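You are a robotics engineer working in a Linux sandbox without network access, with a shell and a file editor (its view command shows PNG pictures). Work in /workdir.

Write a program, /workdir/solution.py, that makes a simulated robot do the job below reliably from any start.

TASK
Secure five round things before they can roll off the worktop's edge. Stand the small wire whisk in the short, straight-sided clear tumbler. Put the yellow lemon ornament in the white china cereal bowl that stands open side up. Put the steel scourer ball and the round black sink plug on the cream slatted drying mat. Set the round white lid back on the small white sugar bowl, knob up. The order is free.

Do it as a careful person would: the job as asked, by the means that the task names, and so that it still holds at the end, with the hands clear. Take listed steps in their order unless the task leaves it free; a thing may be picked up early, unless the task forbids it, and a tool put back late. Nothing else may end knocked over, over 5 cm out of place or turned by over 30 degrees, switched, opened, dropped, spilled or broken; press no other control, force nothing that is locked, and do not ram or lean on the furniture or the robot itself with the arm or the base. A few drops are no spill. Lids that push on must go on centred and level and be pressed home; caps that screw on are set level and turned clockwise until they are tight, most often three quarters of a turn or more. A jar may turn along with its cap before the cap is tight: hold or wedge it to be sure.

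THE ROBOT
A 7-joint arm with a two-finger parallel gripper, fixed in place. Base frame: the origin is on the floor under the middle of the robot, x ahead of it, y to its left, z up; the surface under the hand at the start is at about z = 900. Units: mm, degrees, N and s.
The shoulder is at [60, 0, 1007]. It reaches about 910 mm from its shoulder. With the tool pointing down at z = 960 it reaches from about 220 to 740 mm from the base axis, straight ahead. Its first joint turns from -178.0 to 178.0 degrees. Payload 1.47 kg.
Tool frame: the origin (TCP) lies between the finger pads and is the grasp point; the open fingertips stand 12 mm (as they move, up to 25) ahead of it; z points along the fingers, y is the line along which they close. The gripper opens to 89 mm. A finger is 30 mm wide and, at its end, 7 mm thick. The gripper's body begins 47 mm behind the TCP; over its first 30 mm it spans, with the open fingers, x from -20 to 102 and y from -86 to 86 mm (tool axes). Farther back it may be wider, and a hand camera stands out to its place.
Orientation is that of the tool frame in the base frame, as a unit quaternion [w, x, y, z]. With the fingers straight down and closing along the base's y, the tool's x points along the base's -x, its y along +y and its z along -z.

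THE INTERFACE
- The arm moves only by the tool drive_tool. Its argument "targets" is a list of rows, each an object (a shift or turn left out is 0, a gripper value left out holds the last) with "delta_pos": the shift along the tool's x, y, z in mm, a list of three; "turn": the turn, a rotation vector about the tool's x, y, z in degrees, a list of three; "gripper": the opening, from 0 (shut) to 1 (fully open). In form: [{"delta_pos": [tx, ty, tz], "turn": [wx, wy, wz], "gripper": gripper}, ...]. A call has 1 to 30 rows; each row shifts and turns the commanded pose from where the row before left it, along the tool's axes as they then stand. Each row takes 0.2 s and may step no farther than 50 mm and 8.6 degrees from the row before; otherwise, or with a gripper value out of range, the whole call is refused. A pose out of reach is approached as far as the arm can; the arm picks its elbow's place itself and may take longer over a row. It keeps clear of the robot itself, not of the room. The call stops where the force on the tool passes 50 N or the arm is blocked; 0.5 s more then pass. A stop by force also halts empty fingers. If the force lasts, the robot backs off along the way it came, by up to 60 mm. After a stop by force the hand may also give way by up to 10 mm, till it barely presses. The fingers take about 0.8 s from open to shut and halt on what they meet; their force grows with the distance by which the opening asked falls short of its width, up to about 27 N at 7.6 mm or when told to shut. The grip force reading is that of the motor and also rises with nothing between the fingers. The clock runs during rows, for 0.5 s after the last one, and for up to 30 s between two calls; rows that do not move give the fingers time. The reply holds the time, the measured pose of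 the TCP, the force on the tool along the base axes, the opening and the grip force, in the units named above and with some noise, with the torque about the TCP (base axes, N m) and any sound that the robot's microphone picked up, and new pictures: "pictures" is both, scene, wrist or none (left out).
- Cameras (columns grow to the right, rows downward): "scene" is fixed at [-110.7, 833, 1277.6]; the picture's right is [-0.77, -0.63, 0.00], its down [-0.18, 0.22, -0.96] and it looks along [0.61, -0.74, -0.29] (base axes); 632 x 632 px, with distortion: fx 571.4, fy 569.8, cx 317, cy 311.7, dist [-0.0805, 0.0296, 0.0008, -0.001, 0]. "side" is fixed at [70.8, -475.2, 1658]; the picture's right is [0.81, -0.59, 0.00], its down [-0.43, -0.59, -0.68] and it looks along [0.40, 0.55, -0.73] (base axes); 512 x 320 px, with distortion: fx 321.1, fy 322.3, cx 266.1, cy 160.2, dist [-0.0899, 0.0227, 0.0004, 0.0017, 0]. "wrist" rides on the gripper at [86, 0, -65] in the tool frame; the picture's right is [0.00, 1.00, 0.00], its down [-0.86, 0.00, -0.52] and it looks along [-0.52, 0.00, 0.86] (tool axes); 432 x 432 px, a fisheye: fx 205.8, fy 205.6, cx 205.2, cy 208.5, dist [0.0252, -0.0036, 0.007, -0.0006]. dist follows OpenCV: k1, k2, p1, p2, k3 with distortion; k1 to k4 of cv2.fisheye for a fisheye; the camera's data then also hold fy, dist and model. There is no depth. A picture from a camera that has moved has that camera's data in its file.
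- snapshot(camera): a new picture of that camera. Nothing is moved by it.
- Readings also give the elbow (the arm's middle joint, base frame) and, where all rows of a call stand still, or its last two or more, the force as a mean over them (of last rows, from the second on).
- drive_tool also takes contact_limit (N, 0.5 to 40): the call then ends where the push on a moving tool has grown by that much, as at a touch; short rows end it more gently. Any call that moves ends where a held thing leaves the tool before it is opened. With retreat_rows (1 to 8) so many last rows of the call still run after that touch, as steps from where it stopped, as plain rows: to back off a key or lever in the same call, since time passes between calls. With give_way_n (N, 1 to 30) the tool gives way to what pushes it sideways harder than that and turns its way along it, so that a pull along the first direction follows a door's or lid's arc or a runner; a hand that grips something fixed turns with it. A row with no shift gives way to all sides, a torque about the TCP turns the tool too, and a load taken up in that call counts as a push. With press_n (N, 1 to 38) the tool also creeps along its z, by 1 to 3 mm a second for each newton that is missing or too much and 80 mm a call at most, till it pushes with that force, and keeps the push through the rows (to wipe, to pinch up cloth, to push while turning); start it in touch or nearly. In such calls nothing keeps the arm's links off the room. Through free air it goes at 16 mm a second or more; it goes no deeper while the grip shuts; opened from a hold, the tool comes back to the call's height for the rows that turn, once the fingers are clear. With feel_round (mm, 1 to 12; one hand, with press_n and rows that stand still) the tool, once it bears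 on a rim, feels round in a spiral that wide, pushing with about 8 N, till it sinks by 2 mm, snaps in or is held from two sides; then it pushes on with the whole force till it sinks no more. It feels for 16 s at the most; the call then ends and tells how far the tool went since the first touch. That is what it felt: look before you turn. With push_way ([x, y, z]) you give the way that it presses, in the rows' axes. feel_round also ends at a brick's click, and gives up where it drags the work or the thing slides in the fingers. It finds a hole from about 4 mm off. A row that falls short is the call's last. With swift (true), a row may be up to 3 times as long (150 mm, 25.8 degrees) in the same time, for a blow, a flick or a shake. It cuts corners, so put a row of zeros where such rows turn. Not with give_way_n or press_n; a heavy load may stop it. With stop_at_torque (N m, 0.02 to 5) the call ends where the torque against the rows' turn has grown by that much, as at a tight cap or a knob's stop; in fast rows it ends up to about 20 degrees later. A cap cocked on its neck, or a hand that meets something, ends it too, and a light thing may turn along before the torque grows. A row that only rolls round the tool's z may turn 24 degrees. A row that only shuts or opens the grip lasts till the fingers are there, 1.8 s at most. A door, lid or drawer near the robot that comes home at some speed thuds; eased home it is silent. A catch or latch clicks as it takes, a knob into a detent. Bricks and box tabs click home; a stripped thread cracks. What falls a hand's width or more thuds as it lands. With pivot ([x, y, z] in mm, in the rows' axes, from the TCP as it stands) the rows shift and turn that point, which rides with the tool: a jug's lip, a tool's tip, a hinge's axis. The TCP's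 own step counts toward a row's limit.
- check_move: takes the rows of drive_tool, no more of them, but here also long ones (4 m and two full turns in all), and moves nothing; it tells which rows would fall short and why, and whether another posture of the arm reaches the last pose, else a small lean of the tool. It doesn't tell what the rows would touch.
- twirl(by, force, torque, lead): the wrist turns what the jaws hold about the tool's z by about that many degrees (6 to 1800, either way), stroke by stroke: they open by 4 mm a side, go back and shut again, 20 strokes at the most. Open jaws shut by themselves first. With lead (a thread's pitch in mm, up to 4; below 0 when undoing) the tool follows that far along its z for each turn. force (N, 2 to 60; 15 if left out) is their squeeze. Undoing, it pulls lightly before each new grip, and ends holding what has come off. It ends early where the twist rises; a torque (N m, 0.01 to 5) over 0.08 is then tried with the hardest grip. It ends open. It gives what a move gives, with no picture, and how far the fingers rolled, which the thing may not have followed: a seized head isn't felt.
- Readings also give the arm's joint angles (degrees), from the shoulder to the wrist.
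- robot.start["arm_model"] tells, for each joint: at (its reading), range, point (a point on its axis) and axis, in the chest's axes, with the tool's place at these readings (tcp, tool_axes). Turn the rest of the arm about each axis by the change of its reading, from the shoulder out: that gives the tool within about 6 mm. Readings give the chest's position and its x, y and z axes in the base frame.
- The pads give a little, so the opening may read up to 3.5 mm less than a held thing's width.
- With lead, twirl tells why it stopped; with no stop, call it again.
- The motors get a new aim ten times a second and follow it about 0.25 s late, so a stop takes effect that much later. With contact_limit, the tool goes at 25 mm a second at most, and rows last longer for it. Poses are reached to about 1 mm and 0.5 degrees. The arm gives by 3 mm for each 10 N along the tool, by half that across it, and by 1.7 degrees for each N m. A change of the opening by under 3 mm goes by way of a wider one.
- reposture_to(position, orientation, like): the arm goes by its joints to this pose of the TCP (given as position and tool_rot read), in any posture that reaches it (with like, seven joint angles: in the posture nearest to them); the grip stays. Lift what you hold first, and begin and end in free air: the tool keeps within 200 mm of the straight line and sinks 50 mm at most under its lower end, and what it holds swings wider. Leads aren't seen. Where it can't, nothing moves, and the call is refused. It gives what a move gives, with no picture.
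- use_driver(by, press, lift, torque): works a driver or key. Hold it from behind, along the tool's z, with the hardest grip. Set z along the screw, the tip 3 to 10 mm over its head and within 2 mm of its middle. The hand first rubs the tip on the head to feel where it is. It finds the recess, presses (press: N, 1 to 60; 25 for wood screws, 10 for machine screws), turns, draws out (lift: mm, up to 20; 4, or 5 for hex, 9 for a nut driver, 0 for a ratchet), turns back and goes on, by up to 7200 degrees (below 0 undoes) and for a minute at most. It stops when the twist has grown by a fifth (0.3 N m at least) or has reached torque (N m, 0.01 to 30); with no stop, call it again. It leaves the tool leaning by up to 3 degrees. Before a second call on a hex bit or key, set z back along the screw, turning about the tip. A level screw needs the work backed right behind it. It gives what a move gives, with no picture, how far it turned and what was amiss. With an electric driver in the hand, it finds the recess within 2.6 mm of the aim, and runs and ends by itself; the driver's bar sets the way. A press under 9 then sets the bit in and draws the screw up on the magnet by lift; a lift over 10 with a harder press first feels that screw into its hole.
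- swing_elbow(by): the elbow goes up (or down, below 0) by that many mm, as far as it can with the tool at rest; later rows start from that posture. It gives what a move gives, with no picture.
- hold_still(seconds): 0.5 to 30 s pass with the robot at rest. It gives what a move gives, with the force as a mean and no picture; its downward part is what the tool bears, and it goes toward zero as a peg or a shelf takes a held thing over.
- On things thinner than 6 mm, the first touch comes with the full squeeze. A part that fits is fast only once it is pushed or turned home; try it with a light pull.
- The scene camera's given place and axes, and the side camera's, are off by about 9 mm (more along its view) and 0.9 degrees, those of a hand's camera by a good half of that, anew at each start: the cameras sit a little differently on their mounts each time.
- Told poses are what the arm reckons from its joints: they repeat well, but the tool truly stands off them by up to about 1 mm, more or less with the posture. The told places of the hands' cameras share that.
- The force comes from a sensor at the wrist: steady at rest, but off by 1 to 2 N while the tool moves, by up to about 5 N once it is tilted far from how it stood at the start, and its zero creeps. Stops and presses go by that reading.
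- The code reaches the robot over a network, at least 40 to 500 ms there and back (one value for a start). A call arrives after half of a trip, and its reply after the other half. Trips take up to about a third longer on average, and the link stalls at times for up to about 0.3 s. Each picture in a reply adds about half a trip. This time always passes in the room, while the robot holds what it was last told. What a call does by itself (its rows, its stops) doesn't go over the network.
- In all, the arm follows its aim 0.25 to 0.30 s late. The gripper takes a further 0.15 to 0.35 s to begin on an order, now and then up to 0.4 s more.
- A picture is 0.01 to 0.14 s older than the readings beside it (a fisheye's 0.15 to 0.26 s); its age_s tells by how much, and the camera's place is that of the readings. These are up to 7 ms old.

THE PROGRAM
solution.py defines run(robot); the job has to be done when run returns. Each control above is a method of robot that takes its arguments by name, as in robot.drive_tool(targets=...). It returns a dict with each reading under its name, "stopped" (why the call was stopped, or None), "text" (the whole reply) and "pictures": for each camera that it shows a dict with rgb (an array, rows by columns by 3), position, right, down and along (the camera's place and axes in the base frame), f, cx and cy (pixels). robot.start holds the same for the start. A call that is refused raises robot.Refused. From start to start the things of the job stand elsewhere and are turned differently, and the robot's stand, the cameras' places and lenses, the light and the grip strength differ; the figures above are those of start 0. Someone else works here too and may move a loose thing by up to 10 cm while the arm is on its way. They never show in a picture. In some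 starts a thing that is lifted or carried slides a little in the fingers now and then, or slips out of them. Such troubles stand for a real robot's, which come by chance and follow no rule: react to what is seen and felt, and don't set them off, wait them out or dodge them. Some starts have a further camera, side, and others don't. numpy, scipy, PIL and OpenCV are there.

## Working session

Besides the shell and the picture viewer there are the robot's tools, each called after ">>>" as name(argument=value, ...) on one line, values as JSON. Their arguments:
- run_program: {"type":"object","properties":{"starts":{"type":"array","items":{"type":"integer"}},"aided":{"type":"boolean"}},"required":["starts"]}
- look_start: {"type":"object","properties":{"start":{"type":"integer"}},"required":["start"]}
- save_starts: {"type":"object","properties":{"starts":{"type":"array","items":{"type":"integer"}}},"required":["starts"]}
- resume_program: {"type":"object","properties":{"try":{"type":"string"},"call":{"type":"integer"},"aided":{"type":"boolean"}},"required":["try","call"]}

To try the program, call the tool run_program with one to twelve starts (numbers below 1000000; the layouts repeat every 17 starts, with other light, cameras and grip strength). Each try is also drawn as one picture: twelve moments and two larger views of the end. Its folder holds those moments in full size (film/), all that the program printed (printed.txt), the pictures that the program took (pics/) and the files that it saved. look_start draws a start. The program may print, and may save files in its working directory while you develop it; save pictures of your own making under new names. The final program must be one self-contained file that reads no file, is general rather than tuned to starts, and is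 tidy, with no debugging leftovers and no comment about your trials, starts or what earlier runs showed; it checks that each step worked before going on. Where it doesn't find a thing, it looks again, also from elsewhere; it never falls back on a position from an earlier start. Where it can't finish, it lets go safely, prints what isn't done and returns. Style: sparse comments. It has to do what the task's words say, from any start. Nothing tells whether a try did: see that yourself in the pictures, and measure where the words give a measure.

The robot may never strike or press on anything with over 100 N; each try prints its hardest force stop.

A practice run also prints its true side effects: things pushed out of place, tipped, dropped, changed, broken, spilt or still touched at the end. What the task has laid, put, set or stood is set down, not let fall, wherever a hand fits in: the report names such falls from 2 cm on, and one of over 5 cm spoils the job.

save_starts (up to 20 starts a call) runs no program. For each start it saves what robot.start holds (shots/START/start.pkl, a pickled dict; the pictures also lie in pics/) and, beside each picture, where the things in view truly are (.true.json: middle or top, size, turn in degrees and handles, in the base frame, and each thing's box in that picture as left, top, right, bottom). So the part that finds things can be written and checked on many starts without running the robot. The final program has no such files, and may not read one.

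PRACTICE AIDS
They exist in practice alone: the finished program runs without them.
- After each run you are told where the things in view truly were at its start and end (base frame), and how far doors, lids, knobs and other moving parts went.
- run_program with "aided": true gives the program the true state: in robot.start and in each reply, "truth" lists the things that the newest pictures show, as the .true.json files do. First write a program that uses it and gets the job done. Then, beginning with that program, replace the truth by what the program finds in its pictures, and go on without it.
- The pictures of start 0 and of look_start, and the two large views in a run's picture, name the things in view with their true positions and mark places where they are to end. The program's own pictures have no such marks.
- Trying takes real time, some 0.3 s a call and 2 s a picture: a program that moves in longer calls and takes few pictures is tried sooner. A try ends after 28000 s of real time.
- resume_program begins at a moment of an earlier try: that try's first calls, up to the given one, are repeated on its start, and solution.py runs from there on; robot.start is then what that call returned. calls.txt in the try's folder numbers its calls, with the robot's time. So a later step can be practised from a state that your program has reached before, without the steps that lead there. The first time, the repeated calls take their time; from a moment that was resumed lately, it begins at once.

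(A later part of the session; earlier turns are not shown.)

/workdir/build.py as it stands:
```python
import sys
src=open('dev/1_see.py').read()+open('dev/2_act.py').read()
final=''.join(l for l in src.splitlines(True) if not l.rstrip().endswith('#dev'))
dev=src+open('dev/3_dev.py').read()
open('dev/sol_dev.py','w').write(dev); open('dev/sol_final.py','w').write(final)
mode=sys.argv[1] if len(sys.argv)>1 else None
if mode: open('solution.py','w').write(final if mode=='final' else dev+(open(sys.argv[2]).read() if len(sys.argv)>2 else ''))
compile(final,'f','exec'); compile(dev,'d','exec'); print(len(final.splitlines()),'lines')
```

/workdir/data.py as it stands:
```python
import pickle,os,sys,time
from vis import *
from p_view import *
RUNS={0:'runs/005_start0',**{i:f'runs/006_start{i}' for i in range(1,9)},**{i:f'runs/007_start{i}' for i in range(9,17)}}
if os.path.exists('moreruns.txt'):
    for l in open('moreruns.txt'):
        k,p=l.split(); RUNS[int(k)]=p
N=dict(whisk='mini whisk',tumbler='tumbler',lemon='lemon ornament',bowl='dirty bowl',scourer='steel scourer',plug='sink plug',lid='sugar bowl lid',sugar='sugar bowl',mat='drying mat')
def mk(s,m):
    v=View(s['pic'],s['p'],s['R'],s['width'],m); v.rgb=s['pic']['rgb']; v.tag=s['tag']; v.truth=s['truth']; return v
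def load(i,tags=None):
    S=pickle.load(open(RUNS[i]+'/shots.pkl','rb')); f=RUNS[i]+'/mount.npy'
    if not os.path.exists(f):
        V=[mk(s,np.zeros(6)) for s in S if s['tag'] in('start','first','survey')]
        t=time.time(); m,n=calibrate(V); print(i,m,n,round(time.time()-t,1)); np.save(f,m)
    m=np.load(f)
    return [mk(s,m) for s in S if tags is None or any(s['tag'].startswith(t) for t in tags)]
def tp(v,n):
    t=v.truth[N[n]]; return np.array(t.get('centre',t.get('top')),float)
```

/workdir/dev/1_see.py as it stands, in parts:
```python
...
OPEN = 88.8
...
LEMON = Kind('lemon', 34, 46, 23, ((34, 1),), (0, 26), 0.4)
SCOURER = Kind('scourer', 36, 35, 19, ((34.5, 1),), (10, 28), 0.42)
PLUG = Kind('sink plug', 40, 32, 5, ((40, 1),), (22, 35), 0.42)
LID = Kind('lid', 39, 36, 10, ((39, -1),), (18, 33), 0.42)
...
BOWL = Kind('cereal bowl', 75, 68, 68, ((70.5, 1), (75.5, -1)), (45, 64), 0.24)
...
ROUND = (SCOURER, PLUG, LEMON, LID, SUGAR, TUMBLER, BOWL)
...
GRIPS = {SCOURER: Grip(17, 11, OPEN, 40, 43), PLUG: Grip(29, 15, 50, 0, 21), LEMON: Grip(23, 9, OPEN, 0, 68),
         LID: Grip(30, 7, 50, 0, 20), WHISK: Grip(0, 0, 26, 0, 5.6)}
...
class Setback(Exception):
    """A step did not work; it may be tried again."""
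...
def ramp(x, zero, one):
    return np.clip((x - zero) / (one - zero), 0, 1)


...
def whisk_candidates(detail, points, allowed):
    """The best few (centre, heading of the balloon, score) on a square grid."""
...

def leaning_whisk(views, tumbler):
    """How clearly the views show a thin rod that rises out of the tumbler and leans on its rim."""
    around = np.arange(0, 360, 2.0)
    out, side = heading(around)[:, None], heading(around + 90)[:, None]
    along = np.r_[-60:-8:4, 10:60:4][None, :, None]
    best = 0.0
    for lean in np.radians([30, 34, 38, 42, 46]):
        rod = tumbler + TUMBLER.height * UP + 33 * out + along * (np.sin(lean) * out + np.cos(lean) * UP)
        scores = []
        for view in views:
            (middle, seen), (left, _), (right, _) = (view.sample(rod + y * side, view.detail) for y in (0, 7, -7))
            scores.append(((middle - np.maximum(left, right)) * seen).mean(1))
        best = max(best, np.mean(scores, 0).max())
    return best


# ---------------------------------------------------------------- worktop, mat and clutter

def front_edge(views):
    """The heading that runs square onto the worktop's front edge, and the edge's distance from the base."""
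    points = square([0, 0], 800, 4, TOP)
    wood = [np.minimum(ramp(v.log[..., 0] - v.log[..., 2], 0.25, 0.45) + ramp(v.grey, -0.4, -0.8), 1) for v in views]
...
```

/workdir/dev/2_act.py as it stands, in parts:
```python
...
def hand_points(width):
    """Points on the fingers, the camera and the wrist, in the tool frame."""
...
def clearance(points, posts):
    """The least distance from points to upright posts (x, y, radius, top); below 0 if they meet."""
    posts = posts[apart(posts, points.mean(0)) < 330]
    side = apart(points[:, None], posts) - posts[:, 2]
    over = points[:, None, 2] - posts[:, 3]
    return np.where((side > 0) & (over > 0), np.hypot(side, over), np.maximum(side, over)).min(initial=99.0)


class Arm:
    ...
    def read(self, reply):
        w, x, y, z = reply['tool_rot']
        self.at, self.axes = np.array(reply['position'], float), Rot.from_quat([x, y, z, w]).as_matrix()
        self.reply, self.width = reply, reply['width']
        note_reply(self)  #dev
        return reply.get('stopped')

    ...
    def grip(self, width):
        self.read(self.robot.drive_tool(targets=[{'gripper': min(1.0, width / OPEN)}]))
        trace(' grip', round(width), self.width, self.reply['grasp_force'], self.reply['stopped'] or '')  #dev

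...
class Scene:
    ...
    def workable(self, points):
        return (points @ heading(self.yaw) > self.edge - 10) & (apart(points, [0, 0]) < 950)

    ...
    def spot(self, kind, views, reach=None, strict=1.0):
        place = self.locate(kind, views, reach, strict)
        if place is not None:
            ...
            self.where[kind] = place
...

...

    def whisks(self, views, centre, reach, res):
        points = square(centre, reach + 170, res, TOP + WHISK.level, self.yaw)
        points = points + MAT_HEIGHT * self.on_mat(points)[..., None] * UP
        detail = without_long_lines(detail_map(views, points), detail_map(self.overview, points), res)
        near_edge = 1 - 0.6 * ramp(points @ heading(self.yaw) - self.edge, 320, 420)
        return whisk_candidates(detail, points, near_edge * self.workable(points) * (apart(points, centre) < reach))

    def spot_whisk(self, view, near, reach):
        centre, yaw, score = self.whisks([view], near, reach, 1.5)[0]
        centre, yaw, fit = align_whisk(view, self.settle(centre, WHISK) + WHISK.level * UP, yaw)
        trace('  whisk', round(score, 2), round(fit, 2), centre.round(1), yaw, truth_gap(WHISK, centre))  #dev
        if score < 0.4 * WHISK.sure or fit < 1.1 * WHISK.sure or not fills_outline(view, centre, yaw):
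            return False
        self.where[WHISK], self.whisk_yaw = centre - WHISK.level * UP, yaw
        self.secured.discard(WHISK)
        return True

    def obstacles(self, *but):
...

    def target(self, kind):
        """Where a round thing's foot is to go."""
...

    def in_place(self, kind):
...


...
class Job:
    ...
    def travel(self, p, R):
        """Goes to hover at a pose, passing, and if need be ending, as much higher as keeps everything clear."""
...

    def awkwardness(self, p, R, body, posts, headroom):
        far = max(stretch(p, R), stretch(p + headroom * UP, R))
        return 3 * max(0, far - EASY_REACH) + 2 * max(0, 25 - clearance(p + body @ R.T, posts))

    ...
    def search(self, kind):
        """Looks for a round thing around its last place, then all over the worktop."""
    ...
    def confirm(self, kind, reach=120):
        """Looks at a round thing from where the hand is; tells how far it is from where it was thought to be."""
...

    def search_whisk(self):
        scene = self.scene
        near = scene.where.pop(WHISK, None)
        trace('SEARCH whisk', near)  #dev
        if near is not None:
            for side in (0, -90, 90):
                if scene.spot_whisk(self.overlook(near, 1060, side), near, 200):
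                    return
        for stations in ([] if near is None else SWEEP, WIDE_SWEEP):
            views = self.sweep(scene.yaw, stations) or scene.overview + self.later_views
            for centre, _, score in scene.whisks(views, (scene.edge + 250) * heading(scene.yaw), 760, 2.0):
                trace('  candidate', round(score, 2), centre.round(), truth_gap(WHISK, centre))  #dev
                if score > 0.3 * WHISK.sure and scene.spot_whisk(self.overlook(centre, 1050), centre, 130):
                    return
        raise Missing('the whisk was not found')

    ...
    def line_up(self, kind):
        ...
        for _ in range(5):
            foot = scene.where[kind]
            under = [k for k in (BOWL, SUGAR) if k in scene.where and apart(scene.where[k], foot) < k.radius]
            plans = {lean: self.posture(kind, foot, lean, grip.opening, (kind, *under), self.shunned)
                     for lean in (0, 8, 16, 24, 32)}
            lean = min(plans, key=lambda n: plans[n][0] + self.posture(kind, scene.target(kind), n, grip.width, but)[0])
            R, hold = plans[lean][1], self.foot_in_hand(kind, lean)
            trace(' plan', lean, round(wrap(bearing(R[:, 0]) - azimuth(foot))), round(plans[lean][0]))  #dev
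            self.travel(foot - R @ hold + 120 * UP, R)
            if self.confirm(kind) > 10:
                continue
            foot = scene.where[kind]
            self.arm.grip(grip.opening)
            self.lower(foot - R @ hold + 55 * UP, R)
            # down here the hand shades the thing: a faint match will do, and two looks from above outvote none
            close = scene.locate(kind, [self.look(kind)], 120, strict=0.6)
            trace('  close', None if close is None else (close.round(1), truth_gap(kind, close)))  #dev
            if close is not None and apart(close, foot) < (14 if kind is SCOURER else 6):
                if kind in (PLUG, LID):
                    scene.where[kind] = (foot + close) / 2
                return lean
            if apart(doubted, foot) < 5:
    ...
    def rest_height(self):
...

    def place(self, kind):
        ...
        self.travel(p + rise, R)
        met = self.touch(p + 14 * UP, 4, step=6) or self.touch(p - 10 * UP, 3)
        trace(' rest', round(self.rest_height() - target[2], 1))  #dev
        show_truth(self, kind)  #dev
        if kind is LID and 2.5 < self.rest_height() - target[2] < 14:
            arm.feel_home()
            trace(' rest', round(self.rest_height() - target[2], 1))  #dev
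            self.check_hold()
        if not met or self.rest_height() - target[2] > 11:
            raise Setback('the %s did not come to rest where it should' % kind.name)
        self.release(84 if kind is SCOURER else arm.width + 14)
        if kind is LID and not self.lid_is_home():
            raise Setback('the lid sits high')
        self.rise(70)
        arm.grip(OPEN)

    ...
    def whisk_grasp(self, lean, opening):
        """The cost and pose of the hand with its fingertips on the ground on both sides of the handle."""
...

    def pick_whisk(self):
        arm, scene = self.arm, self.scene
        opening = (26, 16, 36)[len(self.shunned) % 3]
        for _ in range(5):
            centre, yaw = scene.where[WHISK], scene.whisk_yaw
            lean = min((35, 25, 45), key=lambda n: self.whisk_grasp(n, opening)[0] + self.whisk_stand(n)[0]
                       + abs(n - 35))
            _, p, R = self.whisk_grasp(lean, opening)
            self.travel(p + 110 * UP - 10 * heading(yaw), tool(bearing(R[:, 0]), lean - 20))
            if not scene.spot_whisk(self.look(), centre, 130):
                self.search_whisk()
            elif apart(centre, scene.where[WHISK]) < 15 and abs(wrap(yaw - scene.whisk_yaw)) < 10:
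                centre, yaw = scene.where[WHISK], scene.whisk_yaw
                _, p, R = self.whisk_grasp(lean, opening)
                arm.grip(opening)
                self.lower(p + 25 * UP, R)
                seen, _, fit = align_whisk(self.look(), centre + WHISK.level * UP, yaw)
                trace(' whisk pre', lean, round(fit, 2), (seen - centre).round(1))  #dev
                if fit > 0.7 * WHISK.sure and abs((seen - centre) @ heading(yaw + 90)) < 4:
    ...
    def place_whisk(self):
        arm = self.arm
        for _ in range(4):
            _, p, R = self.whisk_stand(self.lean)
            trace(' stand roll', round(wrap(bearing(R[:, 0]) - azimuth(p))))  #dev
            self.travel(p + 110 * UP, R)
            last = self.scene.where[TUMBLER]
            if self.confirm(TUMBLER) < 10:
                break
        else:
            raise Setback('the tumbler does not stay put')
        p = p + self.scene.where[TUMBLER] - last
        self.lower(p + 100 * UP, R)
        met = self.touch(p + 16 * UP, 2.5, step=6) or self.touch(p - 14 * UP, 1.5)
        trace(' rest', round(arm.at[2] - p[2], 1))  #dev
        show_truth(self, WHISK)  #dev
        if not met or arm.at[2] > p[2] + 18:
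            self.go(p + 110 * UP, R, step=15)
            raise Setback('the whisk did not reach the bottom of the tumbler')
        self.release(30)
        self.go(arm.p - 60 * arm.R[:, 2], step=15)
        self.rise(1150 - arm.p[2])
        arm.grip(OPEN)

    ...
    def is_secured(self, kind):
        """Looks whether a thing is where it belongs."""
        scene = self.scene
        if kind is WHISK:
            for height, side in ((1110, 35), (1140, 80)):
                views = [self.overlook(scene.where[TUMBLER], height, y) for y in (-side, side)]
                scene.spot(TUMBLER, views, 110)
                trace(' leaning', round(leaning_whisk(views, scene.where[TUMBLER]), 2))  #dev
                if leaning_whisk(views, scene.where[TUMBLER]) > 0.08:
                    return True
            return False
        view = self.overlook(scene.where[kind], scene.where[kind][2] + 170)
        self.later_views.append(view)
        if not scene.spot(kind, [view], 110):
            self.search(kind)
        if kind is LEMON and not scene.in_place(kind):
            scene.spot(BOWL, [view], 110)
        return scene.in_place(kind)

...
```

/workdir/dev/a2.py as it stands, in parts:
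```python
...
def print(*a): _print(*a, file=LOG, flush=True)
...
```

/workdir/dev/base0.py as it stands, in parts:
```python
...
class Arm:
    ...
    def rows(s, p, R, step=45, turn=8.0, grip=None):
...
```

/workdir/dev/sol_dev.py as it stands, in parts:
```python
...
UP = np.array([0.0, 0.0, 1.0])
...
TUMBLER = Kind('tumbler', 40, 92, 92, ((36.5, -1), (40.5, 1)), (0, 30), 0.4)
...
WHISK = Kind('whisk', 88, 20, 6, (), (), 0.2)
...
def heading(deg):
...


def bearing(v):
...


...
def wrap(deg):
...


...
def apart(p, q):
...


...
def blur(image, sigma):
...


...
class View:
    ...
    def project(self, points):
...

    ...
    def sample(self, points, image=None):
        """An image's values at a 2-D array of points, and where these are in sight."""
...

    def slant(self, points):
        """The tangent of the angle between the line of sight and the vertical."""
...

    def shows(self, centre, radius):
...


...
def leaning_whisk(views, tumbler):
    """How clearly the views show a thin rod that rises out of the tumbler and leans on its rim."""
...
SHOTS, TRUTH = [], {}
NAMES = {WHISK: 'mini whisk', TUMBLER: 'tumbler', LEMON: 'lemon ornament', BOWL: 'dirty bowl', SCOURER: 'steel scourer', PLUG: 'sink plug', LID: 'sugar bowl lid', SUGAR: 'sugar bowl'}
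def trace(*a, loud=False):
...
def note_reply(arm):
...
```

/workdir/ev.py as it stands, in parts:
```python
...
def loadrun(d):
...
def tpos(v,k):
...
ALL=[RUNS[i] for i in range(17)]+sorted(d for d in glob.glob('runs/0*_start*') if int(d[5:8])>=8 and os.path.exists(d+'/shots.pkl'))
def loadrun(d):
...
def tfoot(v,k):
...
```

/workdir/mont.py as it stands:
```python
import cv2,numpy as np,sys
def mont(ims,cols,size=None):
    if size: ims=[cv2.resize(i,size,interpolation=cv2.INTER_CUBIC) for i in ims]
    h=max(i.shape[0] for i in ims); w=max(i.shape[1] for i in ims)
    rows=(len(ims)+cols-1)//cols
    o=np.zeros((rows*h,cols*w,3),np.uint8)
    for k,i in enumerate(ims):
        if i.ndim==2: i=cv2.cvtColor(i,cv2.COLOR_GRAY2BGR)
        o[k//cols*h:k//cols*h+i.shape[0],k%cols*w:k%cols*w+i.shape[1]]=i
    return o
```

View /workdir/v/a.png

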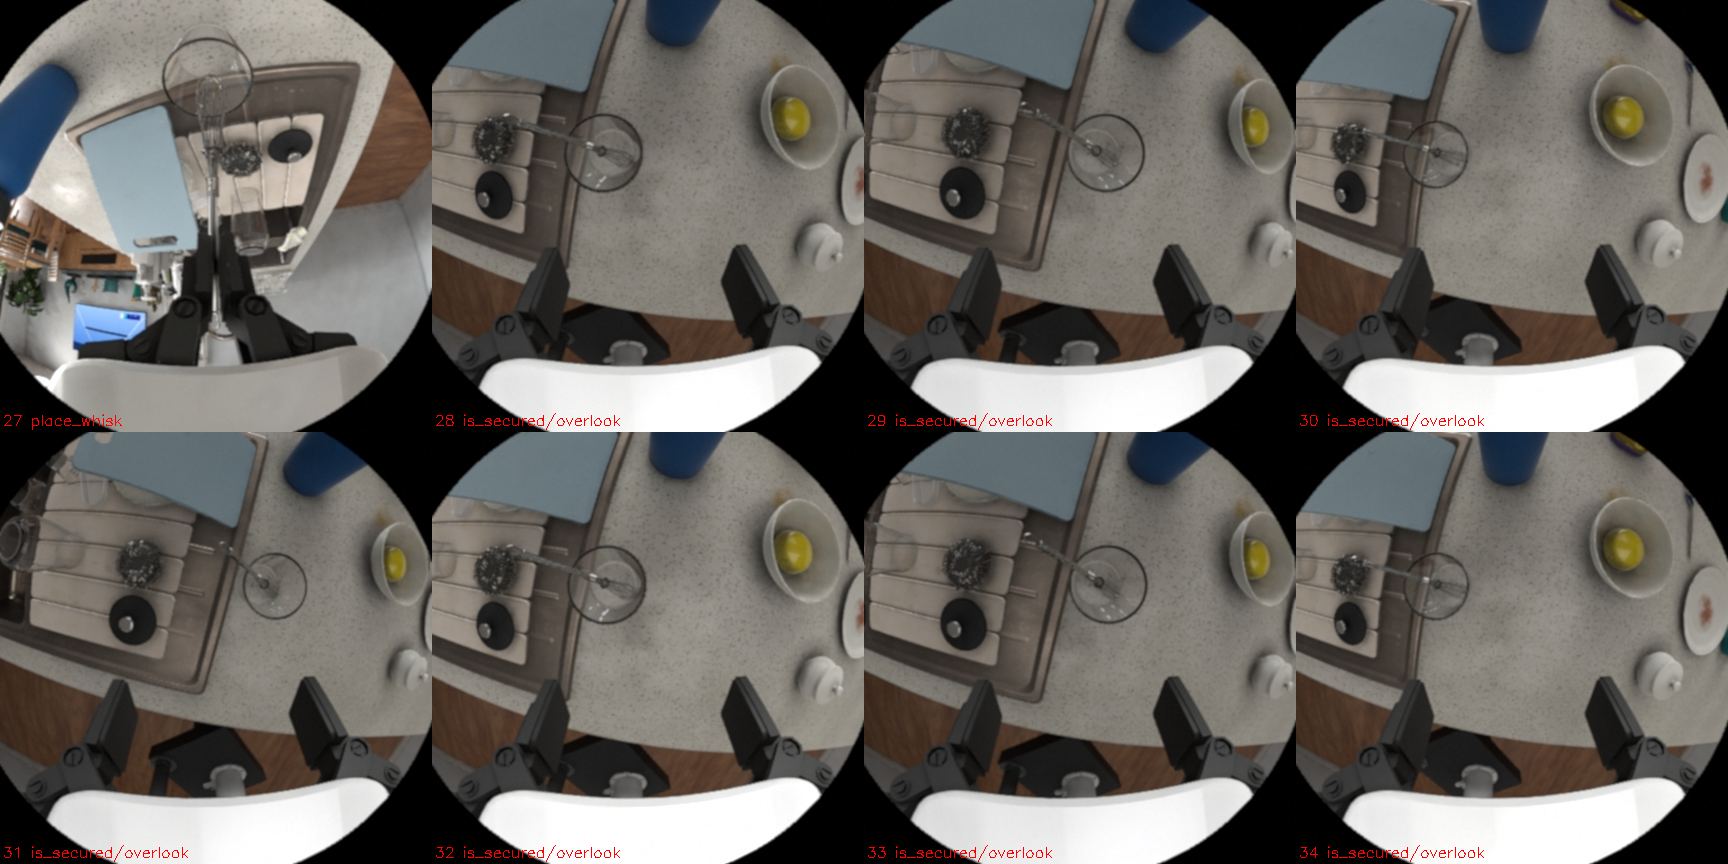

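```bash
cd /workdir && grep -n "SETBACK the fingers" -B12 runs/011_start33/log.txt | cut -c1-150; grep "^ go" runs/011_start33/log.txt | awk '{print}' | python -c "
import sys,re
for l in sys.stdin:
    F=eval(re.search(r'F (\[.*?\])',l).group(1))
    if max(map(abs,F))>4 or ('stopped' in l and float(l.split()[1])>330): print(l[:140])
" | head -8
cat > t37.py <<'E'
from ev import *
out=[]
for d in ALL:
    V=loadrun(d)
    for i,v in enumerate(V[10:40 if d.endswith('011_start33') else 70],10):
        t=tfoot(v,TUMBLER); w=tpos(v,WHISK)
        if t is None or w is None or v.width<60 or v.load is not None: continue
        if v.shows(t+92*UP,60) and v.slant(t+92*UP)<0.75 and 1120<v.at[2]<1300:
            if w[2]>970 and apart(w,t)<40: out.append((1,d,i,t,w,v))
            elif w[2]<920 and 'is_secured' in v.tag or 'overlook' in v.tag and w[2]<920 or (w[2]<920 and int(d[5:8])<8): out.append((0,d,i,t,w,v))
    for i in range(1,10):
        v=V[i]; t=tfoot(V[9],TUMBLER)
        if v.shows(t+92*UP,60) and v.slant(t+92*UP)<0.3: out.append((0,d,i,t,w,v))
for o in out: o[5].log=None; 
pickle.dump(out,open('lean.pkl','wb')); print(sum(o[0] for o in out),len(out))
E
time python t37.py
```

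```text
297- go 439.7 [ 223.2  576.8 1060.1] err [-0.7 -0.4  0.1] 0.1 F [-0.4, 0.1, -0.5] w 88.7 0.2 J [76, 11, -3, 91, 3, 61, -10] 
298- shot 54 pick_whisk/search_whisk/overlook
299-  whisk 0.1 0.28 [227.2 788.4 919. ] 135.99999999999847 off [-144.8  220.4]
300- go 445.6 [ 223.   576.7 1101.7] err [ 0.   0.1 -0.5] 0.1 F [-0.2, 0.0, -0.8] w 88.7 0.0 J [75, 12, -2, 84, 3, 68, -10] 
301- go 448.5 [ 243.4  655.4 1101.7] err [ 0.   0.2 -0.4] 0.1 F [0.0, -0.2, -0.4] w 88.7 0.0 J [64, 41, 5, 41, 19, 88, -67] 
302- shot 55 pick_whisk
303-  whisk 0.09 0.23 [220.6 796.1 919. ] 135.0000000000023 off [-151.4  228.1]
304- grip 26 26.0 0.1 
305- go 461.2 [254.9 761.9 966.7] err [-0.4 -0.6  2.9] 0.6 F [-1.6, -3.3, 3.3] w 25.7 0.1 J [61, 69, 15, 22, 28, 73, -74] 
306- shot 56 pick_whisk
307- whisk pre 45 0.26 [ 5.1 -0.1  6. ]
308- go 463.9 [254.9 761.9 933.7] err [-2.1 -7.4 34.5] 0.3 F [-0.1, -0.1, 2.8] w 26.0 0.3 J [57, 61, 21, 39, 25, 65, -77] stopped in row 4: the force 
309:SETBACK the fingers did not get down beside the whisk
 go 463.9 [254.9 761.9 933.7] err [-2.1 -7.4 34.5] 0.3 F [-0.1, -0.1, 2.8] w 26.0 0.3 J [57, 61, 21, 39, 25, 65, -77] stopped in row 4: the 
97 113
real	1m16.601s
user	1m10.039s
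sys	0m4.126s
```

```bash
cd /workdir && cat > t38.py <<'E'
from ev import *
from itertools import groupby
O=pickle.load(open('lean.pkl','rb'))
def rod_scores(views,tumbler,eps,s0,s1,sig):
    around=np.arange(0,360,2.0); out,side=heading(around)[:,None],heading(around+90)[:,None]
    along=np.arange(s0,s1,3.0)[None,:,None]; R=[]
    G=[blur(v.grey,sig) for v in views]
    for lean in np.radians([30,34,38,42,46]):
        axis=np.sin(lean)*out+np.cos(lean)*UP; rod=tumbler+92*UP+33*out+along*axis; sc=[]
        for v,g in zip(views,G):
            gy,gx=np.gradient(g); n=gx**2+gy**2+eps**2; c2,s2=((gx**2-gy**2)/n).astype(np.float32),(2*gx*gy/n).astype(np.float32)
            d=v.project(rod+axis)-v.project(rod); a=2*np.arctan2(d[...,1],d[...,0])
            def al(y):
                (c,seen),(s,_)=v.sample(rod+y*side,c2),v.sample(rod+y*side,s2); return -(c*np.cos(a)+s*np.sin(a))*seen
            inner=(al(-2.5)+al(2.5)+al(0))/3; 
            sc.append(inner.mean(1)-np.maximum(np.maximum(al(-9).mean(1),al(9).mean(1)),0))
        R.append(np.mean(sc,0))
    return around,np.max(R,0)
pos=[]; neg=[]
for d,g in groupby([o for o in O if o[0]],key=lambda o:o[1]):
    g=list(g); sec=[o for o in g if 'is_secured' in o[5].tag]
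    if sec: pos+=[sec[i:i+2] for i in range(0,len(sec)-1,2)]
    else: pos.append(g[:2])
neg=[[o] for o in O if not o[0]]
if __name__=='__main__':
  for par in ((0.015,-45,55,0.7),(0.025,-45,55,0.7),(0.015,-20,55,0.7),(0.01,-45,55,1.0),(0.015,-65,55,0.7)):
    P=[];N=[]
    for g in pos:
        a,s=rod_scores([o[5] for o in g],g[0][3],*par); off=abs(wrap(a-bearing(g[0][4]-g[0][3]))); P.append(s[off<8].max()); N.append(s[off>40].max())
    E=[rod_scores([g[0][5]],g[0][3],*par)[1].max() for g in neg]
    print(par,len(P),'pos',np.sort(P)[:6].round(2),np.median(P).round(2),'off',np.sort(N)[-4:].round(2),'empty',np.sort(E)[-4:].round(2))
  print('old',np.sort([leaning_whisk([o[5] for o in g],g[0][3]) for g in pos])[:6].round(2),np.sort([leaning_whisk([g[0][5]],g[0][3]) for g in neg])[-4:].round(2))
E
time python t38.py
```

```text
(0.015, -45, 55, 0.7) 38 pos [0.17 0.26 0.3  0.31 0.31 0.32] 0.37 off [0.08 0.09 0.11 0.12] empty [0.06 0.07 0.08 0.11]
(0.025, -45, 55, 0.7) 38 pos [0.17 0.23 0.29 0.29 0.3  0.3 ] 0.35 off [0.06 0.06 0.09 0.09] empty [0.05 0.05 0.05 0.08]
(0.015, -20, 55, 0.7) 38 pos [0.22 0.33 0.35 0.41 0.41 0.42] 0.5 off [0.06 0.06 0.06 0.09] empty [0.08 0.08 0.15 0.15]
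(0.01, -45, 55, 1.0) 38 pos [0.14 0.27 0.27 0.29 0.29 0.3 ] 0.39 off [0.09 0.09 0.1  0.11] empty [0.09 0.1  0.13 0.17]
(0.015, -65, 55, 0.7) 38 pos [0.12 0.13 0.16 0.21 0.22 0.22] 0.3 off [0.07 0.07 0.07 0.08] empty [0.09 0.1  0.1  0.11]
old [0.02 0.03 0.06 0.07 0.08 0.09] [0.08 0.09 0.11 0.12]
real	0m23.419s
user	0m20.953s
sys	0m2.607s
```

```bash
cd /workdir && python - <<'E'
p='dev/1_see.py'; s=open(p).read()
def rep(a,b,n=1):
    global s
    assert s.count(a)==n,(a,s.count(a))
    s=s.replace(a,b)
a=s.index("def leaning_whisk("); b=s.index("# ---------------------------------------------------------------- worktop, mat")
s=s[:a]+'''def leaning_whisk(views, tumbler):
    """How clearly the views show edges along a thin rod that rises out of the tumbler and leans on its rim."""
    lean, around = np.meshgrid(np.radians([30, 34, 38, 42, 46]), np.arange(0, 360, 2.0))
    lean, out, side = lean.reshape(-1, 1, 1), heading(around.reshape(-1, 1)), heading(around.reshape(-1, 1) + 90)
    axis = np.sin(lean) * out + np.cos(lean) * UP
    rods = tumbler + TUMBLER.height * UP + 33 * out + np.arange(-20, 55, 3.0)[:, None] * axis
    scores = []
    for view in views:
        gradient = np.dstack(np.gradient(blur(view.grey, 0.7))[::-1])
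        way = view.project(rods + axis) - view.project(rods)
        way /= np.linalg.norm(way, axis=-1, keepdims=True)
        lines = []
        for y in (-9, -2.5, 0, 2.5, 9):
            g, seen = view.sample(rods + y * side, gradient)
            power = (g ** 2).sum(-1)
            lines.append((seen * (power - 2 * (g * way).sum(-1) ** 2) / (power + 0.018 ** 2)).mean(1))
        scores.append(np.mean(lines[1:4], 0) - np.maximum(np.maximum(lines[0], lines[4]), 0))
    return np.mean(scores, 0).max()


'''+s[b:]
open(p,'w').write(s)
p='dev/2_act.py'; s=open(p).read()
rep("> 0.08:\n","> 0.16:\n")
rep("def whisks(self, views, centre, reach, res):","def whisks(self, views, centre, reach, res, favour_edge=0.0):")
rep('''        near_edge = 1 - 0.6 * ramp(points @ heading(self.yaw) - self.edge, 320, 420)
        return whisk_candidates(detail, points, near_edge * self.workable(points) * (apart(points, centre) < reach))
''','''        weight = 1 - favour_edge * ramp(points @ heading(self.yaw) - self.edge, 320, 420)
        return whisk_candidates(detail, points, weight * self.workable(points) * (apart(points, centre) < reach))
''')
rep("heading(scene.yaw), 760, 2.0):","heading(scene.yaw), 760, 2.0, 0.6):")
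rep("if score < 0.4 * WHISK.sure or fit < 1.1 * WHISK.sure or","if score < 0.7 * WHISK.sure or fit < WHISK.sure or")
rep('''        if not scene.spot(kind, [view], 110):
            self.search(kind)
        if kind is LEMON and not scene.in_place(kind):
            scene.spot(BOWL, [view], 110)
''','''        for thing in (BOWL, LEMON) if kind is LEMON else (kind,):
            if not scene.spot(thing, [view], 110):
                self.search(thing)
''')
rep("if not met or self.rest_height() - target[2] > 11:","if not met or not -5 < self.rest_height() - target[2] < 11:")
rep("if not met or arm.at[2] > p[2] + 18:","if not met or not -6 < arm.at[2] - p[2] < 18:")
rep('''    def awkwardness(''','''    def check_room(self, p, R, width, *but):
        if clearance(p + hand_points(width) @ R.T, self.scene.obstacles(*but)) < -10:
            raise Setback('there is no room for the hand')

    def awkwardness(''')
rep('''            self.travel(foot - R @ hold + 120 * UP, R)
            if self.confirm(kind) > 10:
                continue
            foot = scene.where[kind]
''','''            self.travel(foot - R @ hold + 120 * UP, R)
            if self.confirm(kind) > 10:
                continue
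            foot = scene.where[kind]
            self.check_room(foot - R @ hold, R, grip.opening, *ROUND)
''')
rep('''                _, p, R = self.whisk_grasp(lean, opening)
                arm.grip(opening)
''','''                _, p, R = self.whisk_grasp(lean, opening)
                self.check_room(p, R, opening, *ROUND)
                arm.grip(opening)
''')
open(p,'w').write(s)
E
python build.py; cat > t39.py <<'E'
from t38 import *
print(np.sort([leaning_whisk([o[5] for o in g],g[0][3]) for g in pos])[:8].round(2),np.sort([leaning_whisk([g[0][5]],g[0][3]) for g in neg])[-4:].round(2))
E
python t39.py
cat > dev/tail_drop.py <<'E'

DROP = {SCOURER, PLUG, LEMON, LID, WHISK}
_init = Job.__init__
def _new(job, robot):
    _init(job, robot)
    rng = np.random.default_rng(int(abs(robot.start['pictures']['wrist']['rgb'].astype(int).sum())))
    todo = set(DROP); real = robot.drive_tool
    class R:
        def __getattr__(s, n): return getattr(robot, n)
        def drive_tool(s, targets, **k):
            d = sum(np.linalg.norm((job.arm.R @ t.get('delta_pos', [0, 0, 0]))[:2]) for t in targets)
            if job.held in todo and d > 60 and 'contact_limit' not in k:
                todo.discard(job.held); n = int(rng.integers(1, len(targets) + 1)); rows = [dict(t) for t in targets[:n + 2]]
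                rows[n - 1]['gripper'] = min(1, (job.arm.width + (35 if job.held is SCOURER else 16)) / OPEN)
                real(targets=rows, **k); real(targets=[{}] * 3)
                r = real(targets=[{'gripper': GRIPS[job.held].squeeze / OPEN}], pictures='wrist'); note_reply(type('A', (), {'reply': r}))
                trace('DROPPED', job.held.name, n, len(targets), r['position'], TRUTH.get(NAMES[job.held]))
                r['stopped'] = 'dropped'
                return r
            return real(targets=targets, **k)
    job.arm.robot = R()
Job.__init__ = _new
E
python build.py dev dev/tail_drop.py
```

```text
1215 lines
[0.26 0.34 0.37 0.38 0.41 0.41 0.42 0.44] [0.08 0.1  0.15 0.16]
1215 lines
```

>>> run_program(starts=[40,41,44,45], aided=true)

```text
start 40: the program ran to its end; ended at 1485 s after 579 calls; force stops 0; side effects: none; picture: runs/012_start40/film.png
truly, at the start (base frame, mm): mini whisk middle [477.0, 207.0, 908.0], turned -87.0 degrees; tumbler middle [630.0, 93.0, 946.0], turned 102.0 degrees; lemon ornament middle [486.0, 35.0, 923.0], turned 36.0 degrees; dirty bowl top [756.0, -72.0, 908.0], turned -103.0 degrees; steel scourer middle [380.0, -50.0, 917.0], turned -90.0 degrees; drying mat top [590.0, 350.0, 914.0], turned -90.0 degrees; sink plug middle [393.0, -239.0, 916.0], turned 173.0 degrees; sugar bowl lid middle [466.0, -380.0, 918.0], turned 27.0 degrees; sugar bowl middle [503.0, -145.0, 932.0], turned -99.0 degrees
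truly, at the end (base frame, mm): mini whisk middle [481.0, 214.0, 908.0], turned -87.0 degrees; tumbler middle [630.0, 93.0, 946.0], turned 102.0 degrees; lemon ornament middle [758.0, -72.0, 931.0], turned -133.0 degrees; dirty bowl top [757.0, -72.0, 908.0], turned -103.0 degrees; steel scourer middle [550.0, 292.0, 931.0]; drying mat top [590.0, 350.0, 914.0], turned -90.0 degrees; sink plug middle [455.0, 202.0, 926.0], turned -156.0 degrees; sugar bowl lid middle [504.0, -149.0, 976.0], turned 118.0 degrees; sugar bowl middle [505.0, -148.0, 932.0], turned -106.0 degrees; bottle cap middle [780.0, 76.0, 1096.0], turned -90.0 degrees; chopping board middle [717.0, 265.0, 977.0], turned -90.0 degrees; bowl middle [716.0, 314.0, 949.0], turned -90.0 degrees; drink bottle middle [780.0, 76.0, 1002.0], turned -90.0 degrees; tulip glass middle [554.0, 431.0, 980.0], turned -90.0 degrees; mat slat middle [651.0, 374.0, 908.0], turned to -0.0 degrees (shut 0.0, open 178.0); stone drying mat middle [596.0, 374.0, 908.0], turned -90.0 degrees
truly, parts that move: mat slat turns from 0 (shut) to 178 (open) degrees: 1.6 at the start, 1.6 to 1.6 on the way, 1.6 at the end; mat slat turns from 0 (shut) to 178 (open) degrees: 1.6 at the start, 1.6 to 1.6 on the way, 1.6 at the end; mat slat turns from 0 (shut) to 178 (open) degrees: 0.1 at the start, 0 to 0.1 on the way, 0 at the end; mat slat turns from 0 (shut) to 178 (open) degrees: -0.1 at the start, -0.1 to -0 on the way, -0 at the end; pull spout slides from 0 (shut) to 5 (open) mm: -0 at the start, -0 to -0 on the way, -0 at the end; spray bottle trigger turns from 0 (shut) to 20 (open) degrees: -0 at the start, -0 to -0 on the way, -0 at the end; mat slat turns from 0 (shut) to 178 (open) degrees: -0.1 at the start,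 -0.1 to 1.6 on the way, -0 at the end; diverter lever turns from 0 (shut) to 90 (open) degrees: 0 at the start, 0 to 0 on the way, 0 at the end
SETBACK the scourer slipped out
SETBACK the sink plug slipped out
SETBACK the fingers met something on the way to the sink plug
SETBACK the fingers met something on the way to the sink plug
SETBACK the fingers met something on the way to the sink plug
SETBACK the sink plug did not come to rest where it should
SETBACK the sink plug did not come to rest where it should
SETBACK the fingers met something on the way to the sink plug
SETBACK the fingers met something on the way to the sink plug
SETBACK the lemon slipped out
SETBACK the lid slipped out
SETBACK the whisk does not stay put
SETBACK the whisk does not stay put
SETBACK the whisk does not stay put
SETBACK the whisk does not stay put
SETBACK the whisk does not stay put
SETBACK the whisk does not stay put
SETBACK the whisk does not stay put
SETBACK the whisk does not stay put
Not done: the sink plug is not secured, as the fingers met something on the way to the sink plug.
Not done: the whisk is not secured, as the whisk does not stay put.

start 41: the program ran to its end; ended at 1061 s after 479 calls; force stops 0; side effects: none; picture: runs/012_start41/film.png
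truly, at the start (base frame, mm): mini whisk middle [477.0, 207.0, 908.0], turned -87.0 degrees; tumbler middle [508.0, -100.0, 946.0], turned -139.0 degrees; lemon ornament middle [421.0, 91.0, 923.0], turned -38.0 degrees; dirty bowl top [698.0, -98.0, 908.0], turned -176.0 degrees; steel scourer middle [361.0, -43.0, 917.0], turned -2.0 degrees; drying mat top [590.0, 350.0, 914.0], turned -90.0 degrees; sink plug middle [354.0, -227.0, 916.0], turned -144.0 degrees; sugar bowl lid middle [409.0, -383.0, 918.0], turned -72.0 degrees; sugar bowl middle [546.0, -215.0, 932.0], turned -91.0 degrees
truly, at the end (base frame, mm): mini whisk middle [349.0, 141.0, 906.0], turned 176.0 degrees; tumbler middle [508.0, -100.0, 946.0], turned -139.0 degrees; lemon ornament middle [698.0, -100.0, 931.0], turned -86.0 degrees; dirty bowl top [698.0, -98.0, 908.0], turned -176.0 degrees; steel scourer middle [545.0, 296.0, 931.0]; drying mat top [590.0, 350.0, 914.0], turned -90.0 degrees; sink plug middle [462.0, 321.0, 928.0], turned -156.0 degrees; sugar bowl lid middle [545.0, -215.0, 976.0], turned -34.0 degrees; sugar bowl middle [546.0, -215.0, 932.0], turned -91.0 degrees; bottle cap middle [780.0, 76.0, 1096.0], turned -90.0 degrees; chopping board middle [717.0, 265.0, 977.0], turned -90.0 degrees; bowl middle [716.0, 314.0, 949.0], turned -90.0 degrees; drink bottle middle [780.0, 76.0, 1002.0], turned -90.0 degrees; tulip glass middle [554.0, 431.0, 980.0], turned -90.0 degrees; mat slat middle [651.0, 374.0, 908.0], turned to -0.0 degrees (shut 0.0, open 178.0); stone drying mat middle [596.0, 374.0, 908.0], turned -90.0 degrees
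truly, parts that move: mat slat turns from 0 (shut) to 178 (open) degrees: 1.6 at the start, 1.6 to 1.6 on the way, 1.6 at the end; mat slat turns from 0 (shut) to 178 (open) degrees: 1.6 at the start, 1.6 to 1.6 on the way, 1.6 at the end; mat slat turns from 0 (shut) to 178 (open) degrees: 0.1 at the start, 0 to 0.1 on the way, 0 at the end; mat slat turns from 0 (shut) to 178 (open) degrees: -0.1 at the start, -0.1 to -0 on the way, -0 at the end; pull spout slides from 0 (shut) to 5 (open) mm: -0 at the start, -0 to -0 on the way, -0 at the end; spray bottle trigger turns from 0 (shut) to 20 (open) degrees: -0 at the start, -0 to -0 on the way, -0 at the end; mat slat turns from 0 (shut) to 178 (open) degrees: -0.1 at the start, -0.1 to 1.6 on the way, -0 at the end; mat slat turns from 0 (shut) to 178 (open) degrees: -0 at the start, -0 to -0 on the way, -0 at the end
SETBACK the scourer slipped out
SETBACK the scourer did not come to rest where it should
SETBACK the scourer slipped out
SETBACK the sink plug slipped out
SETBACK the lemon slipped out
SETBACK the fingers missed the lid
SETBACK the lid slipped out
SETBACK the fingers did not get down beside the whisk
SETBACK the whisk slipped out
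SETBACK the whisk does not stay put
SETBACK the whisk does not stay put
SETBACK the whisk does not stay put
SETBACK the whisk does not stay put
SETBACK the whisk does not stay put
SETBACK the whisk does not stay put
Not done: the whisk is not secured, as the whisk does not stay put.

start 44: the program ran to its end; ended at 656 s after 299 calls; force stops 0; side effects: sink plug was dropped, not set down; mini whisk was dropped, not set down; picture: runs/012_start44/film.png
truly, at the start (base frame, mm): mini whisk middle [191.0, 555.0, 908.0], turned -42.0 degrees; tumbler middle [374.0, 432.0, 946.0], turned -37.0 degrees; lemon ornament middle [338.0, 533.0, 923.0], turned -132.0 degrees; dirty bowl top [653.0, 502.0, 908.0], turned -22.0 degrees; steel scourer middle [279.0, 282.0, 917.0], turned 62.0 degrees; drying mat top [169.0, 735.0, 914.0], turned -45.0 degrees; sink plug middle [521.0, 63.0, 916.0], turned 106.0 degrees; sugar bowl lid middle [589.0, 188.0, 918.0], turned 44.0 degrees; sugar bowl middle [487.0, 326.0, 932.0], turned -124.0 degrees
truly, at the end (base frame, mm): mini whisk middle [112.0, 417.0, 907.0], turned 71.0 degrees; tumbler middle [374.0, 432.0, 946.0], turned -37.0 degrees; lemon ornament middle [653.0, 502.0, 931.0], turned 116.0 degrees; dirty bowl top [653.0, 502.0, 908.0], turned -22.0 degrees; steel scourer middle [100.0, 629.0, 930.0]; drying mat top [169.0, 735.0, 914.0], turned -45.0 degrees; sink plug middle [179.0, 667.0, 929.0], turned 115.0 degrees; sugar bowl lid middle [487.0, 327.0, 976.0], turned 12.0 degrees; sugar bowl middle [487.0, 326.0, 932.0], turned -124.0 degrees; bottle cap middle [498.0, 676.0, 1096.0], turned -45.0 degrees; drink bottle middle [498.0, 676.0, 1002.0], turned -45.0 degrees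; chopping board middle [319.0, 765.0, 977.0], turned -45.0 degrees; bowl middle [284.0, 799.0, 949.0], turned -45.0 degrees; tulip glass middle [87.0, 767.0, 980.0], turned -45.0 degrees; stone drying mat middle [157.0, 757.0, 908.0], turned -45.0 degrees; mat slat middle [118.0, 718.0, 908.0], turned to 0.0 degrees (shut 0.0, open 178.0)
truly, parts that move: mat slat turns from 0 (shut) to 178 (open) degrees: 1.6 at the start, 1.6 to 1.6 on the way, 1.6 at the end; mat slat turns from 0 (shut) to 178 (open) degrees: 1.6 at the start, 1.6 to 1.6 on the way, 1.6 at the end; mat slat turns from 0 (shut) to 178 (open) degrees: 0.1 at the start, 0 to 0.1 on the way, 0 at the end; pull spout slides from 0 (shut) to 5 (open) mm: -0 at the start, -0 to -0 on the way, -0 at the end; mat slat turns from 0 (shut) to 178 (open) degrees: 0.1 at the start, -0 to 1.6 on the way, 0 at the end; mat slat turns from 0 (shut) to 178 (open) degrees: -0.1 at the start, -0.1 to -0 on the way, -0 at the end; mat slat turns from 0 (shut) to 178 (open) degrees: -0.1 at the start, -0.1 to -0 on the way, -0 at the end; mat slat turns from 0 (shut) to 178 (open) degrees: -1.6 at the start, -1.6 to -1.6 on the way, -1.6 at the end
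SETBACK the scourer slipped out
SETBACK the sink plug slipped out
SETBACK the lemon slipped out
SETBACK the lid slipped out
SETBACK the fingers did not get down beside the whisk
SETBACK the fingers did not get down beside the whisk
SETBACK the fingers did not get down beside the whisk
SETBACK the fingers did not get down beside the whisk
SETBACK the fingers did not get down beside the whisk
SETBACK the fingers did not get down beside the whisk
SETBACK the fingers did not get down beside the whisk
SETBACK the whisk slipped out
Not done: the whisk is not secured, as the whisk slipped out.

start 45: the program ran to its end; ended at 472 s after 249 calls; force stops 0; side effects: sugar bowl lid was dropped, not set down; picture: runs/012_start45/film.png
truly, at the start (base frame, mm): mini whisk middle [261.0, 484.0, 908.0], turned -42.0 degrees; tumbler middle [477.0, 513.0, 946.0], turned -163.0 degrees; lemon ornament middle [322.0, 246.0, 923.0], turned -114.0 degrees; dirty bowl top [621.0, 405.0, 908.0], turned -104.0 degrees; steel scourer middle [456.0, 315.0, 917.0], turned 81.0 degrees; drying mat top [240.0, 665.0, 914.0], turned -45.0 degrees; sink plug middle [427.0, 106.0, 916.0], turned 177.0 degrees; sugar bowl lid middle [655.0, 14.0, 918.0], turned 129.0 degrees; sugar bowl middle [603.0, 176.0, 932.0], turned -154.0 degrees
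truly, at the end (base frame, mm): mini whisk middle [498.0, 498.0, 983.0], turned 11.0 degrees; tumbler middle [477.0, 513.0, 946.0], turned -163.0 degrees; lemon ornament middle [621.0, 406.0, 931.0], turned -161.0 degrees; dirty bowl top [621.0, 405.0, 908.0], turned -104.0 degrees; steel scourer middle [245.0, 582.0, 931.0]; drying mat top [240.0, 665.0, 914.0], turned -45.0 degrees; sink plug middle [163.0, 558.0, 928.0], turned -166.0 degrees; sugar bowl lid middle [548.0, 135.0, 939.0], turned 133.0 degrees; sugar bowl middle [603.0, 177.0, 932.0], turned -154.0 degrees; chopping board middle [390.0, 695.0, 977.0], turned -45.0 degrees; bottle cap middle [568.0, 606.0, 1096.0], turned -45.0 degrees; bowl middle [354.0, 729.0, 949.0], turned -45.0 degrees; tulip glass middle [157.0, 697.0, 980.0], turned -45.0 degrees; stone drying mat middle [228.0, 686.0, 908.0], turned -45.0 degrees; mat slat middle [189.0, 648.0, 908.0], turned to 0.0 degrees (shut 0.0, open 178.0); drink bottle middle [568.0, 606.0, 1002.0], turned -45.0 degrees
truly, parts that move: mat slat turns from 0 (shut) to 178 (open) degrees: 1.6 at the start, 1.6 to 1.6 on the way, 1.6 at the end; mat slat turns from 0 (shut) to 178 (open) degrees: 1.6 at the start, 1.6 to 1.6 on the way, 1.6 at the end; mat slat turns from 0 (shut) to 178 (open) degrees: 0.1 at the start, 0 to 0.1 on the way, 0 at the end; mat slat turns from 0 (shut) to 178 (open) degrees: -0.1 at the start, -0.1 to -0 on the way, -0 at the end; pull spout slides from 0 (shut) to 5 (open) mm: -0 at the start, -0 to -0 on the way, -0 at the end; mat slat turns from 0 (shut) to 178 (open) degrees: 1.6 at the start, 0 to 1.6 on the way, 0 at the end; cutlery drawer slides from 0 (shut) to 420 (open) mm: 0 at the start, 0 to 0 on the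 way, 0 at the end; mat slat turns from 0 (shut) to 178 (open) degrees: -0 at the start, -0 to -0 on the way, -0 at the end
SETBACK the scourer slipped out
SETBACK the sink plug slipped out
SETBACK the lemon slipped out
SETBACK the lid slipped out
SETBACK the whisk slipped out
Not done: the lid is not secured, as the lid was not found.
```

```bash
cd /workdir; grep -h DROPPED runs/012_start*/log.txt | sed -E "s/\{'name.*'centre': //; s/'size.*'tilt'//; s/'corners.*//" | cut -c1-130; echo; awk '/^== sink/{f=1} /^== lemon/{f=0} f' runs/012_start44/log.txt | grep -v "^ go.*\] $\|grip\|shot" | cut -c1-110 | tail -n +6; awk '/^== whisk/{f=1} f' runs/012_start44/log.txt | grep -v "^ go.*\] $\|grip" | cut -c1-120 | head -14;  awk '/DROPPED whisk/{f=1} f' runs/012_start41/log.txt | grep -v "^ go.*\] $\|grip" | cut -c1-120 | sed -n 3,16p; awk '/^== whisk/{f=1} f' runs/012_start41/log.txt | grep  -B3 "SETBACK the fingers" | cut -c1-120
```

```text
DROPPED scourer 4 11 [471.5, 136.7, 994.2] [462.0, 113.0, 918.0], 
DROPPED sink plug 13 17 [456.2, 256.7, 1010.6] [449.0, 200.0, 926.0], : 5, 'foot_top_z': [905.0, 947.0]}
DROPPED lemon 2 7 [598.8, -34.1, 1027.0] [636.0, -130.0, 923.0], : 156, 'foot_top_z': [883.0, 964.0]}
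DROPPED lid 4 8 [440.9, -187.0, 1034.8] [445.0, -237.0, 918.0], : 0, 'foot_top_z': [900.0, 936.0], 'handles': [[445.0, -237.0, 932
DROPPED scourer 8 15 [484.0, 180.5, 991.4] [457.0, 175.0, 923.0], 
DROPPED sink plug 14 16 [464.6, 321.9, 1001.3] [453.0, 264.0, 928.0], : 1, 'foot_top_z': [912.0, 945.0]}
DROPPED lemon 6 8 [622.9, -85.6, 1035.1] [532.0, -19.0, 923.0], : 156, 'foot_top_z': [887.0, 960.0]}
DROPPED lid 1 6 [408.3, -261.3, 1055.4] [378.0, -297.0, 918.0], : 0, 'foot_top_z': [900.0, 936.0], 'handles': [[378.0, -297.0, 932
DROPPED whisk 6 12 [477.0, 14.9, 1147.9] [349.0, 141.0, 906.0], : 90, 'foot_top_z': [892.0, 920.0]}
DROPPED scourer 8 14 [165.1, 513.2, 973.7] [194.0, 505.0, 924.0], 
DROPPED sink plug 6 20 [384.9, 305.3, 1053.4] [412.0, 257.0, 916.0], : 0, 'foot_top_z': [900.0, 932.0]}
DROPPED lemon 3 11 [455.3, 497.8, 1036.4] [422.0, 631.0, 923.0], : 156, 'foot_top_z': [883.0, 964.0]}
DROPPED lid 3 6 [454.5, 266.0, 1034.8] [480.0, 232.0, 918.0], : 0, 'foot_top_z': [900.0, 936.0], 'handles': [[480.0, 232.0, 932.0]
DROPPED whisk 6 15 [263.1, 484.5, 1148.1] [112.0, 417.0, 907.0], : 135, 'foot_top_z': [889.0, 924.0]}
DROPPED scourer 12 15 [261.6, 565.3, 973.4] [271.0, 559.0, 931.0], 
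DROPPED sink plug 15 15 [163.3, 558.7, 999.9] [160.0, 560.0, 928.0], : 1, 'foot_top_z': [912.0, 945.0]}
DROPPED lemon 2 8 [440.2, 303.0, 1025.7] [373.0, 293.0, 923.0], : 0, 'foot_top_z': [900.0, 946.0]}
DROPPED lid 5 6 [531.9, 153.7, 1034.7] [548.0, 135.0, 939.0], : 60, 'foot_top_z': [890.0, 988.0], 'handles': [[538.0, 128.0, 946.0
DROPPED whisk 20 23 [479.0, 521.0, 1188.5] [498.0, 498.0, 983.0], : 70, 'foot_top_z': [905.0, 1060.0]}

 place roll -45
DROPPED sink plug 6 20 [384.9, 305.3, 1053.4] {'name': 'sink plug', 'centre': [412.0, 257.0, 916.0], 'size': [
 go 197.7 [ 178.9  668.  1054.2] err [ 206.  -362.7   -0.8] 16.5 F [-0.1, -0.4, 0.0] w 0.0 22.6 J [33, -26, 13
SETBACK the sink plug slipped out
== sink plug 205.3
 plan 32 -15 10
  spot sink plug [412.  257.4 900. ] off [-0.   0.4]
 plan 32 0 10
  spot sink plug [412.1 257.9 900. ] off [0.1 0.9]
  close (array([412.3, 257. , 900. ]), 'off [0.3 0. ]')
  true [412.0, 258.0, 941.0] 0 [925.0, 957.0]
 place roll -45
 go 244.2 [178.6 667.8 944.4] err [ 0.5 -0.  10.1] 0.2 F [0.0, 0.0, 0.1] w 21.6 27.5 J [61, 32, 32, 87, -52, 5
 rest 0.1
  true [179.0, 667.0, 929.0] 0 [913.0, 946.0]
  spot sink plug [178.6 667.7 913. ] off [-0.4  0.7]
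== whisk 445.3
SEARCH whisk None
  candidate 0.21 [185. 561. 906.] off [-4.7 -4.6]
 shot 41 search_whisk/overlook
  whisk 0.32 0.42 [189.4 565.2 906. ] 401.0000000000023 off [-0.6 -0.8]
 shot 42 pick_whisk
  whisk 0.32 0.42 [189.1 564.8 906. ] 401.0000000000023 off [-0.9 -1.2]
 shot 43 pick_whisk
 whisk pre 35 0.37 [0.9 1.4 6. ]
 go 481.8 [156.3 536.2 921.4] err [-0.9  0.3 19.6] 0.2 F [-0.5, 0.0, 1.6] w 26.0 0.5 J [36, 5, 50, 126, -52, 35, 84] sto
SETBACK the fingers did not get down beside the whisk
== whisk 485.4
 shot 44 pick_whisk
  whisk 0.37 0.42 [189.2 564.9 906. ] 401.0000000000023 off [-0.8 -1.1]
SETBACK the whisk slipped out
== whisk 536.4
 shot 49 pick_whisk
  whisk 0.12 0.11 [591.5 -25.6 906. ] 348.0 off [ 242.5 -166.6]
SEARCH whisk [493.6   12.15 900.  ]
 shot 50 pick_whisk/search_whisk/overlook
  whisk 0.16 0.22 [694.7  -9.8 906. ] 273.0 off [ 345.7 -150.8]
 shot 51 pick_whisk
  whisk 0.07 0.1 [642.7 -69.2 914. ] 305.0 off [ 293.7 -210.2]
SEARCH whisk [694.75  -9.76 900.  ]
 shot 52 pick_whisk/search_whisk/overlook
  whisk 0.14 0.24 [778.  194.5 906. ] 245.0 off [429.   53.5]
 shot 53 pick_whisk
  whisk 0.12 0.23 [861.6 124.6 906. ] 3.0 off [512.6 -16.4]
 shot 46 pick_whisk
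 whisk pre 35 0.36 [ 4.  -1.2  6. ]
 go 500.2 [444.8 215.4 921.4] err [-0.2 -0.3 19.3] 0.1 F [-0.2, 0.2, 2.5] w 25.6 0.1 J [-6, -21, 42, 148, -25, 25, 68] s
SETBACK the fingers did not get down beside the whisk
```

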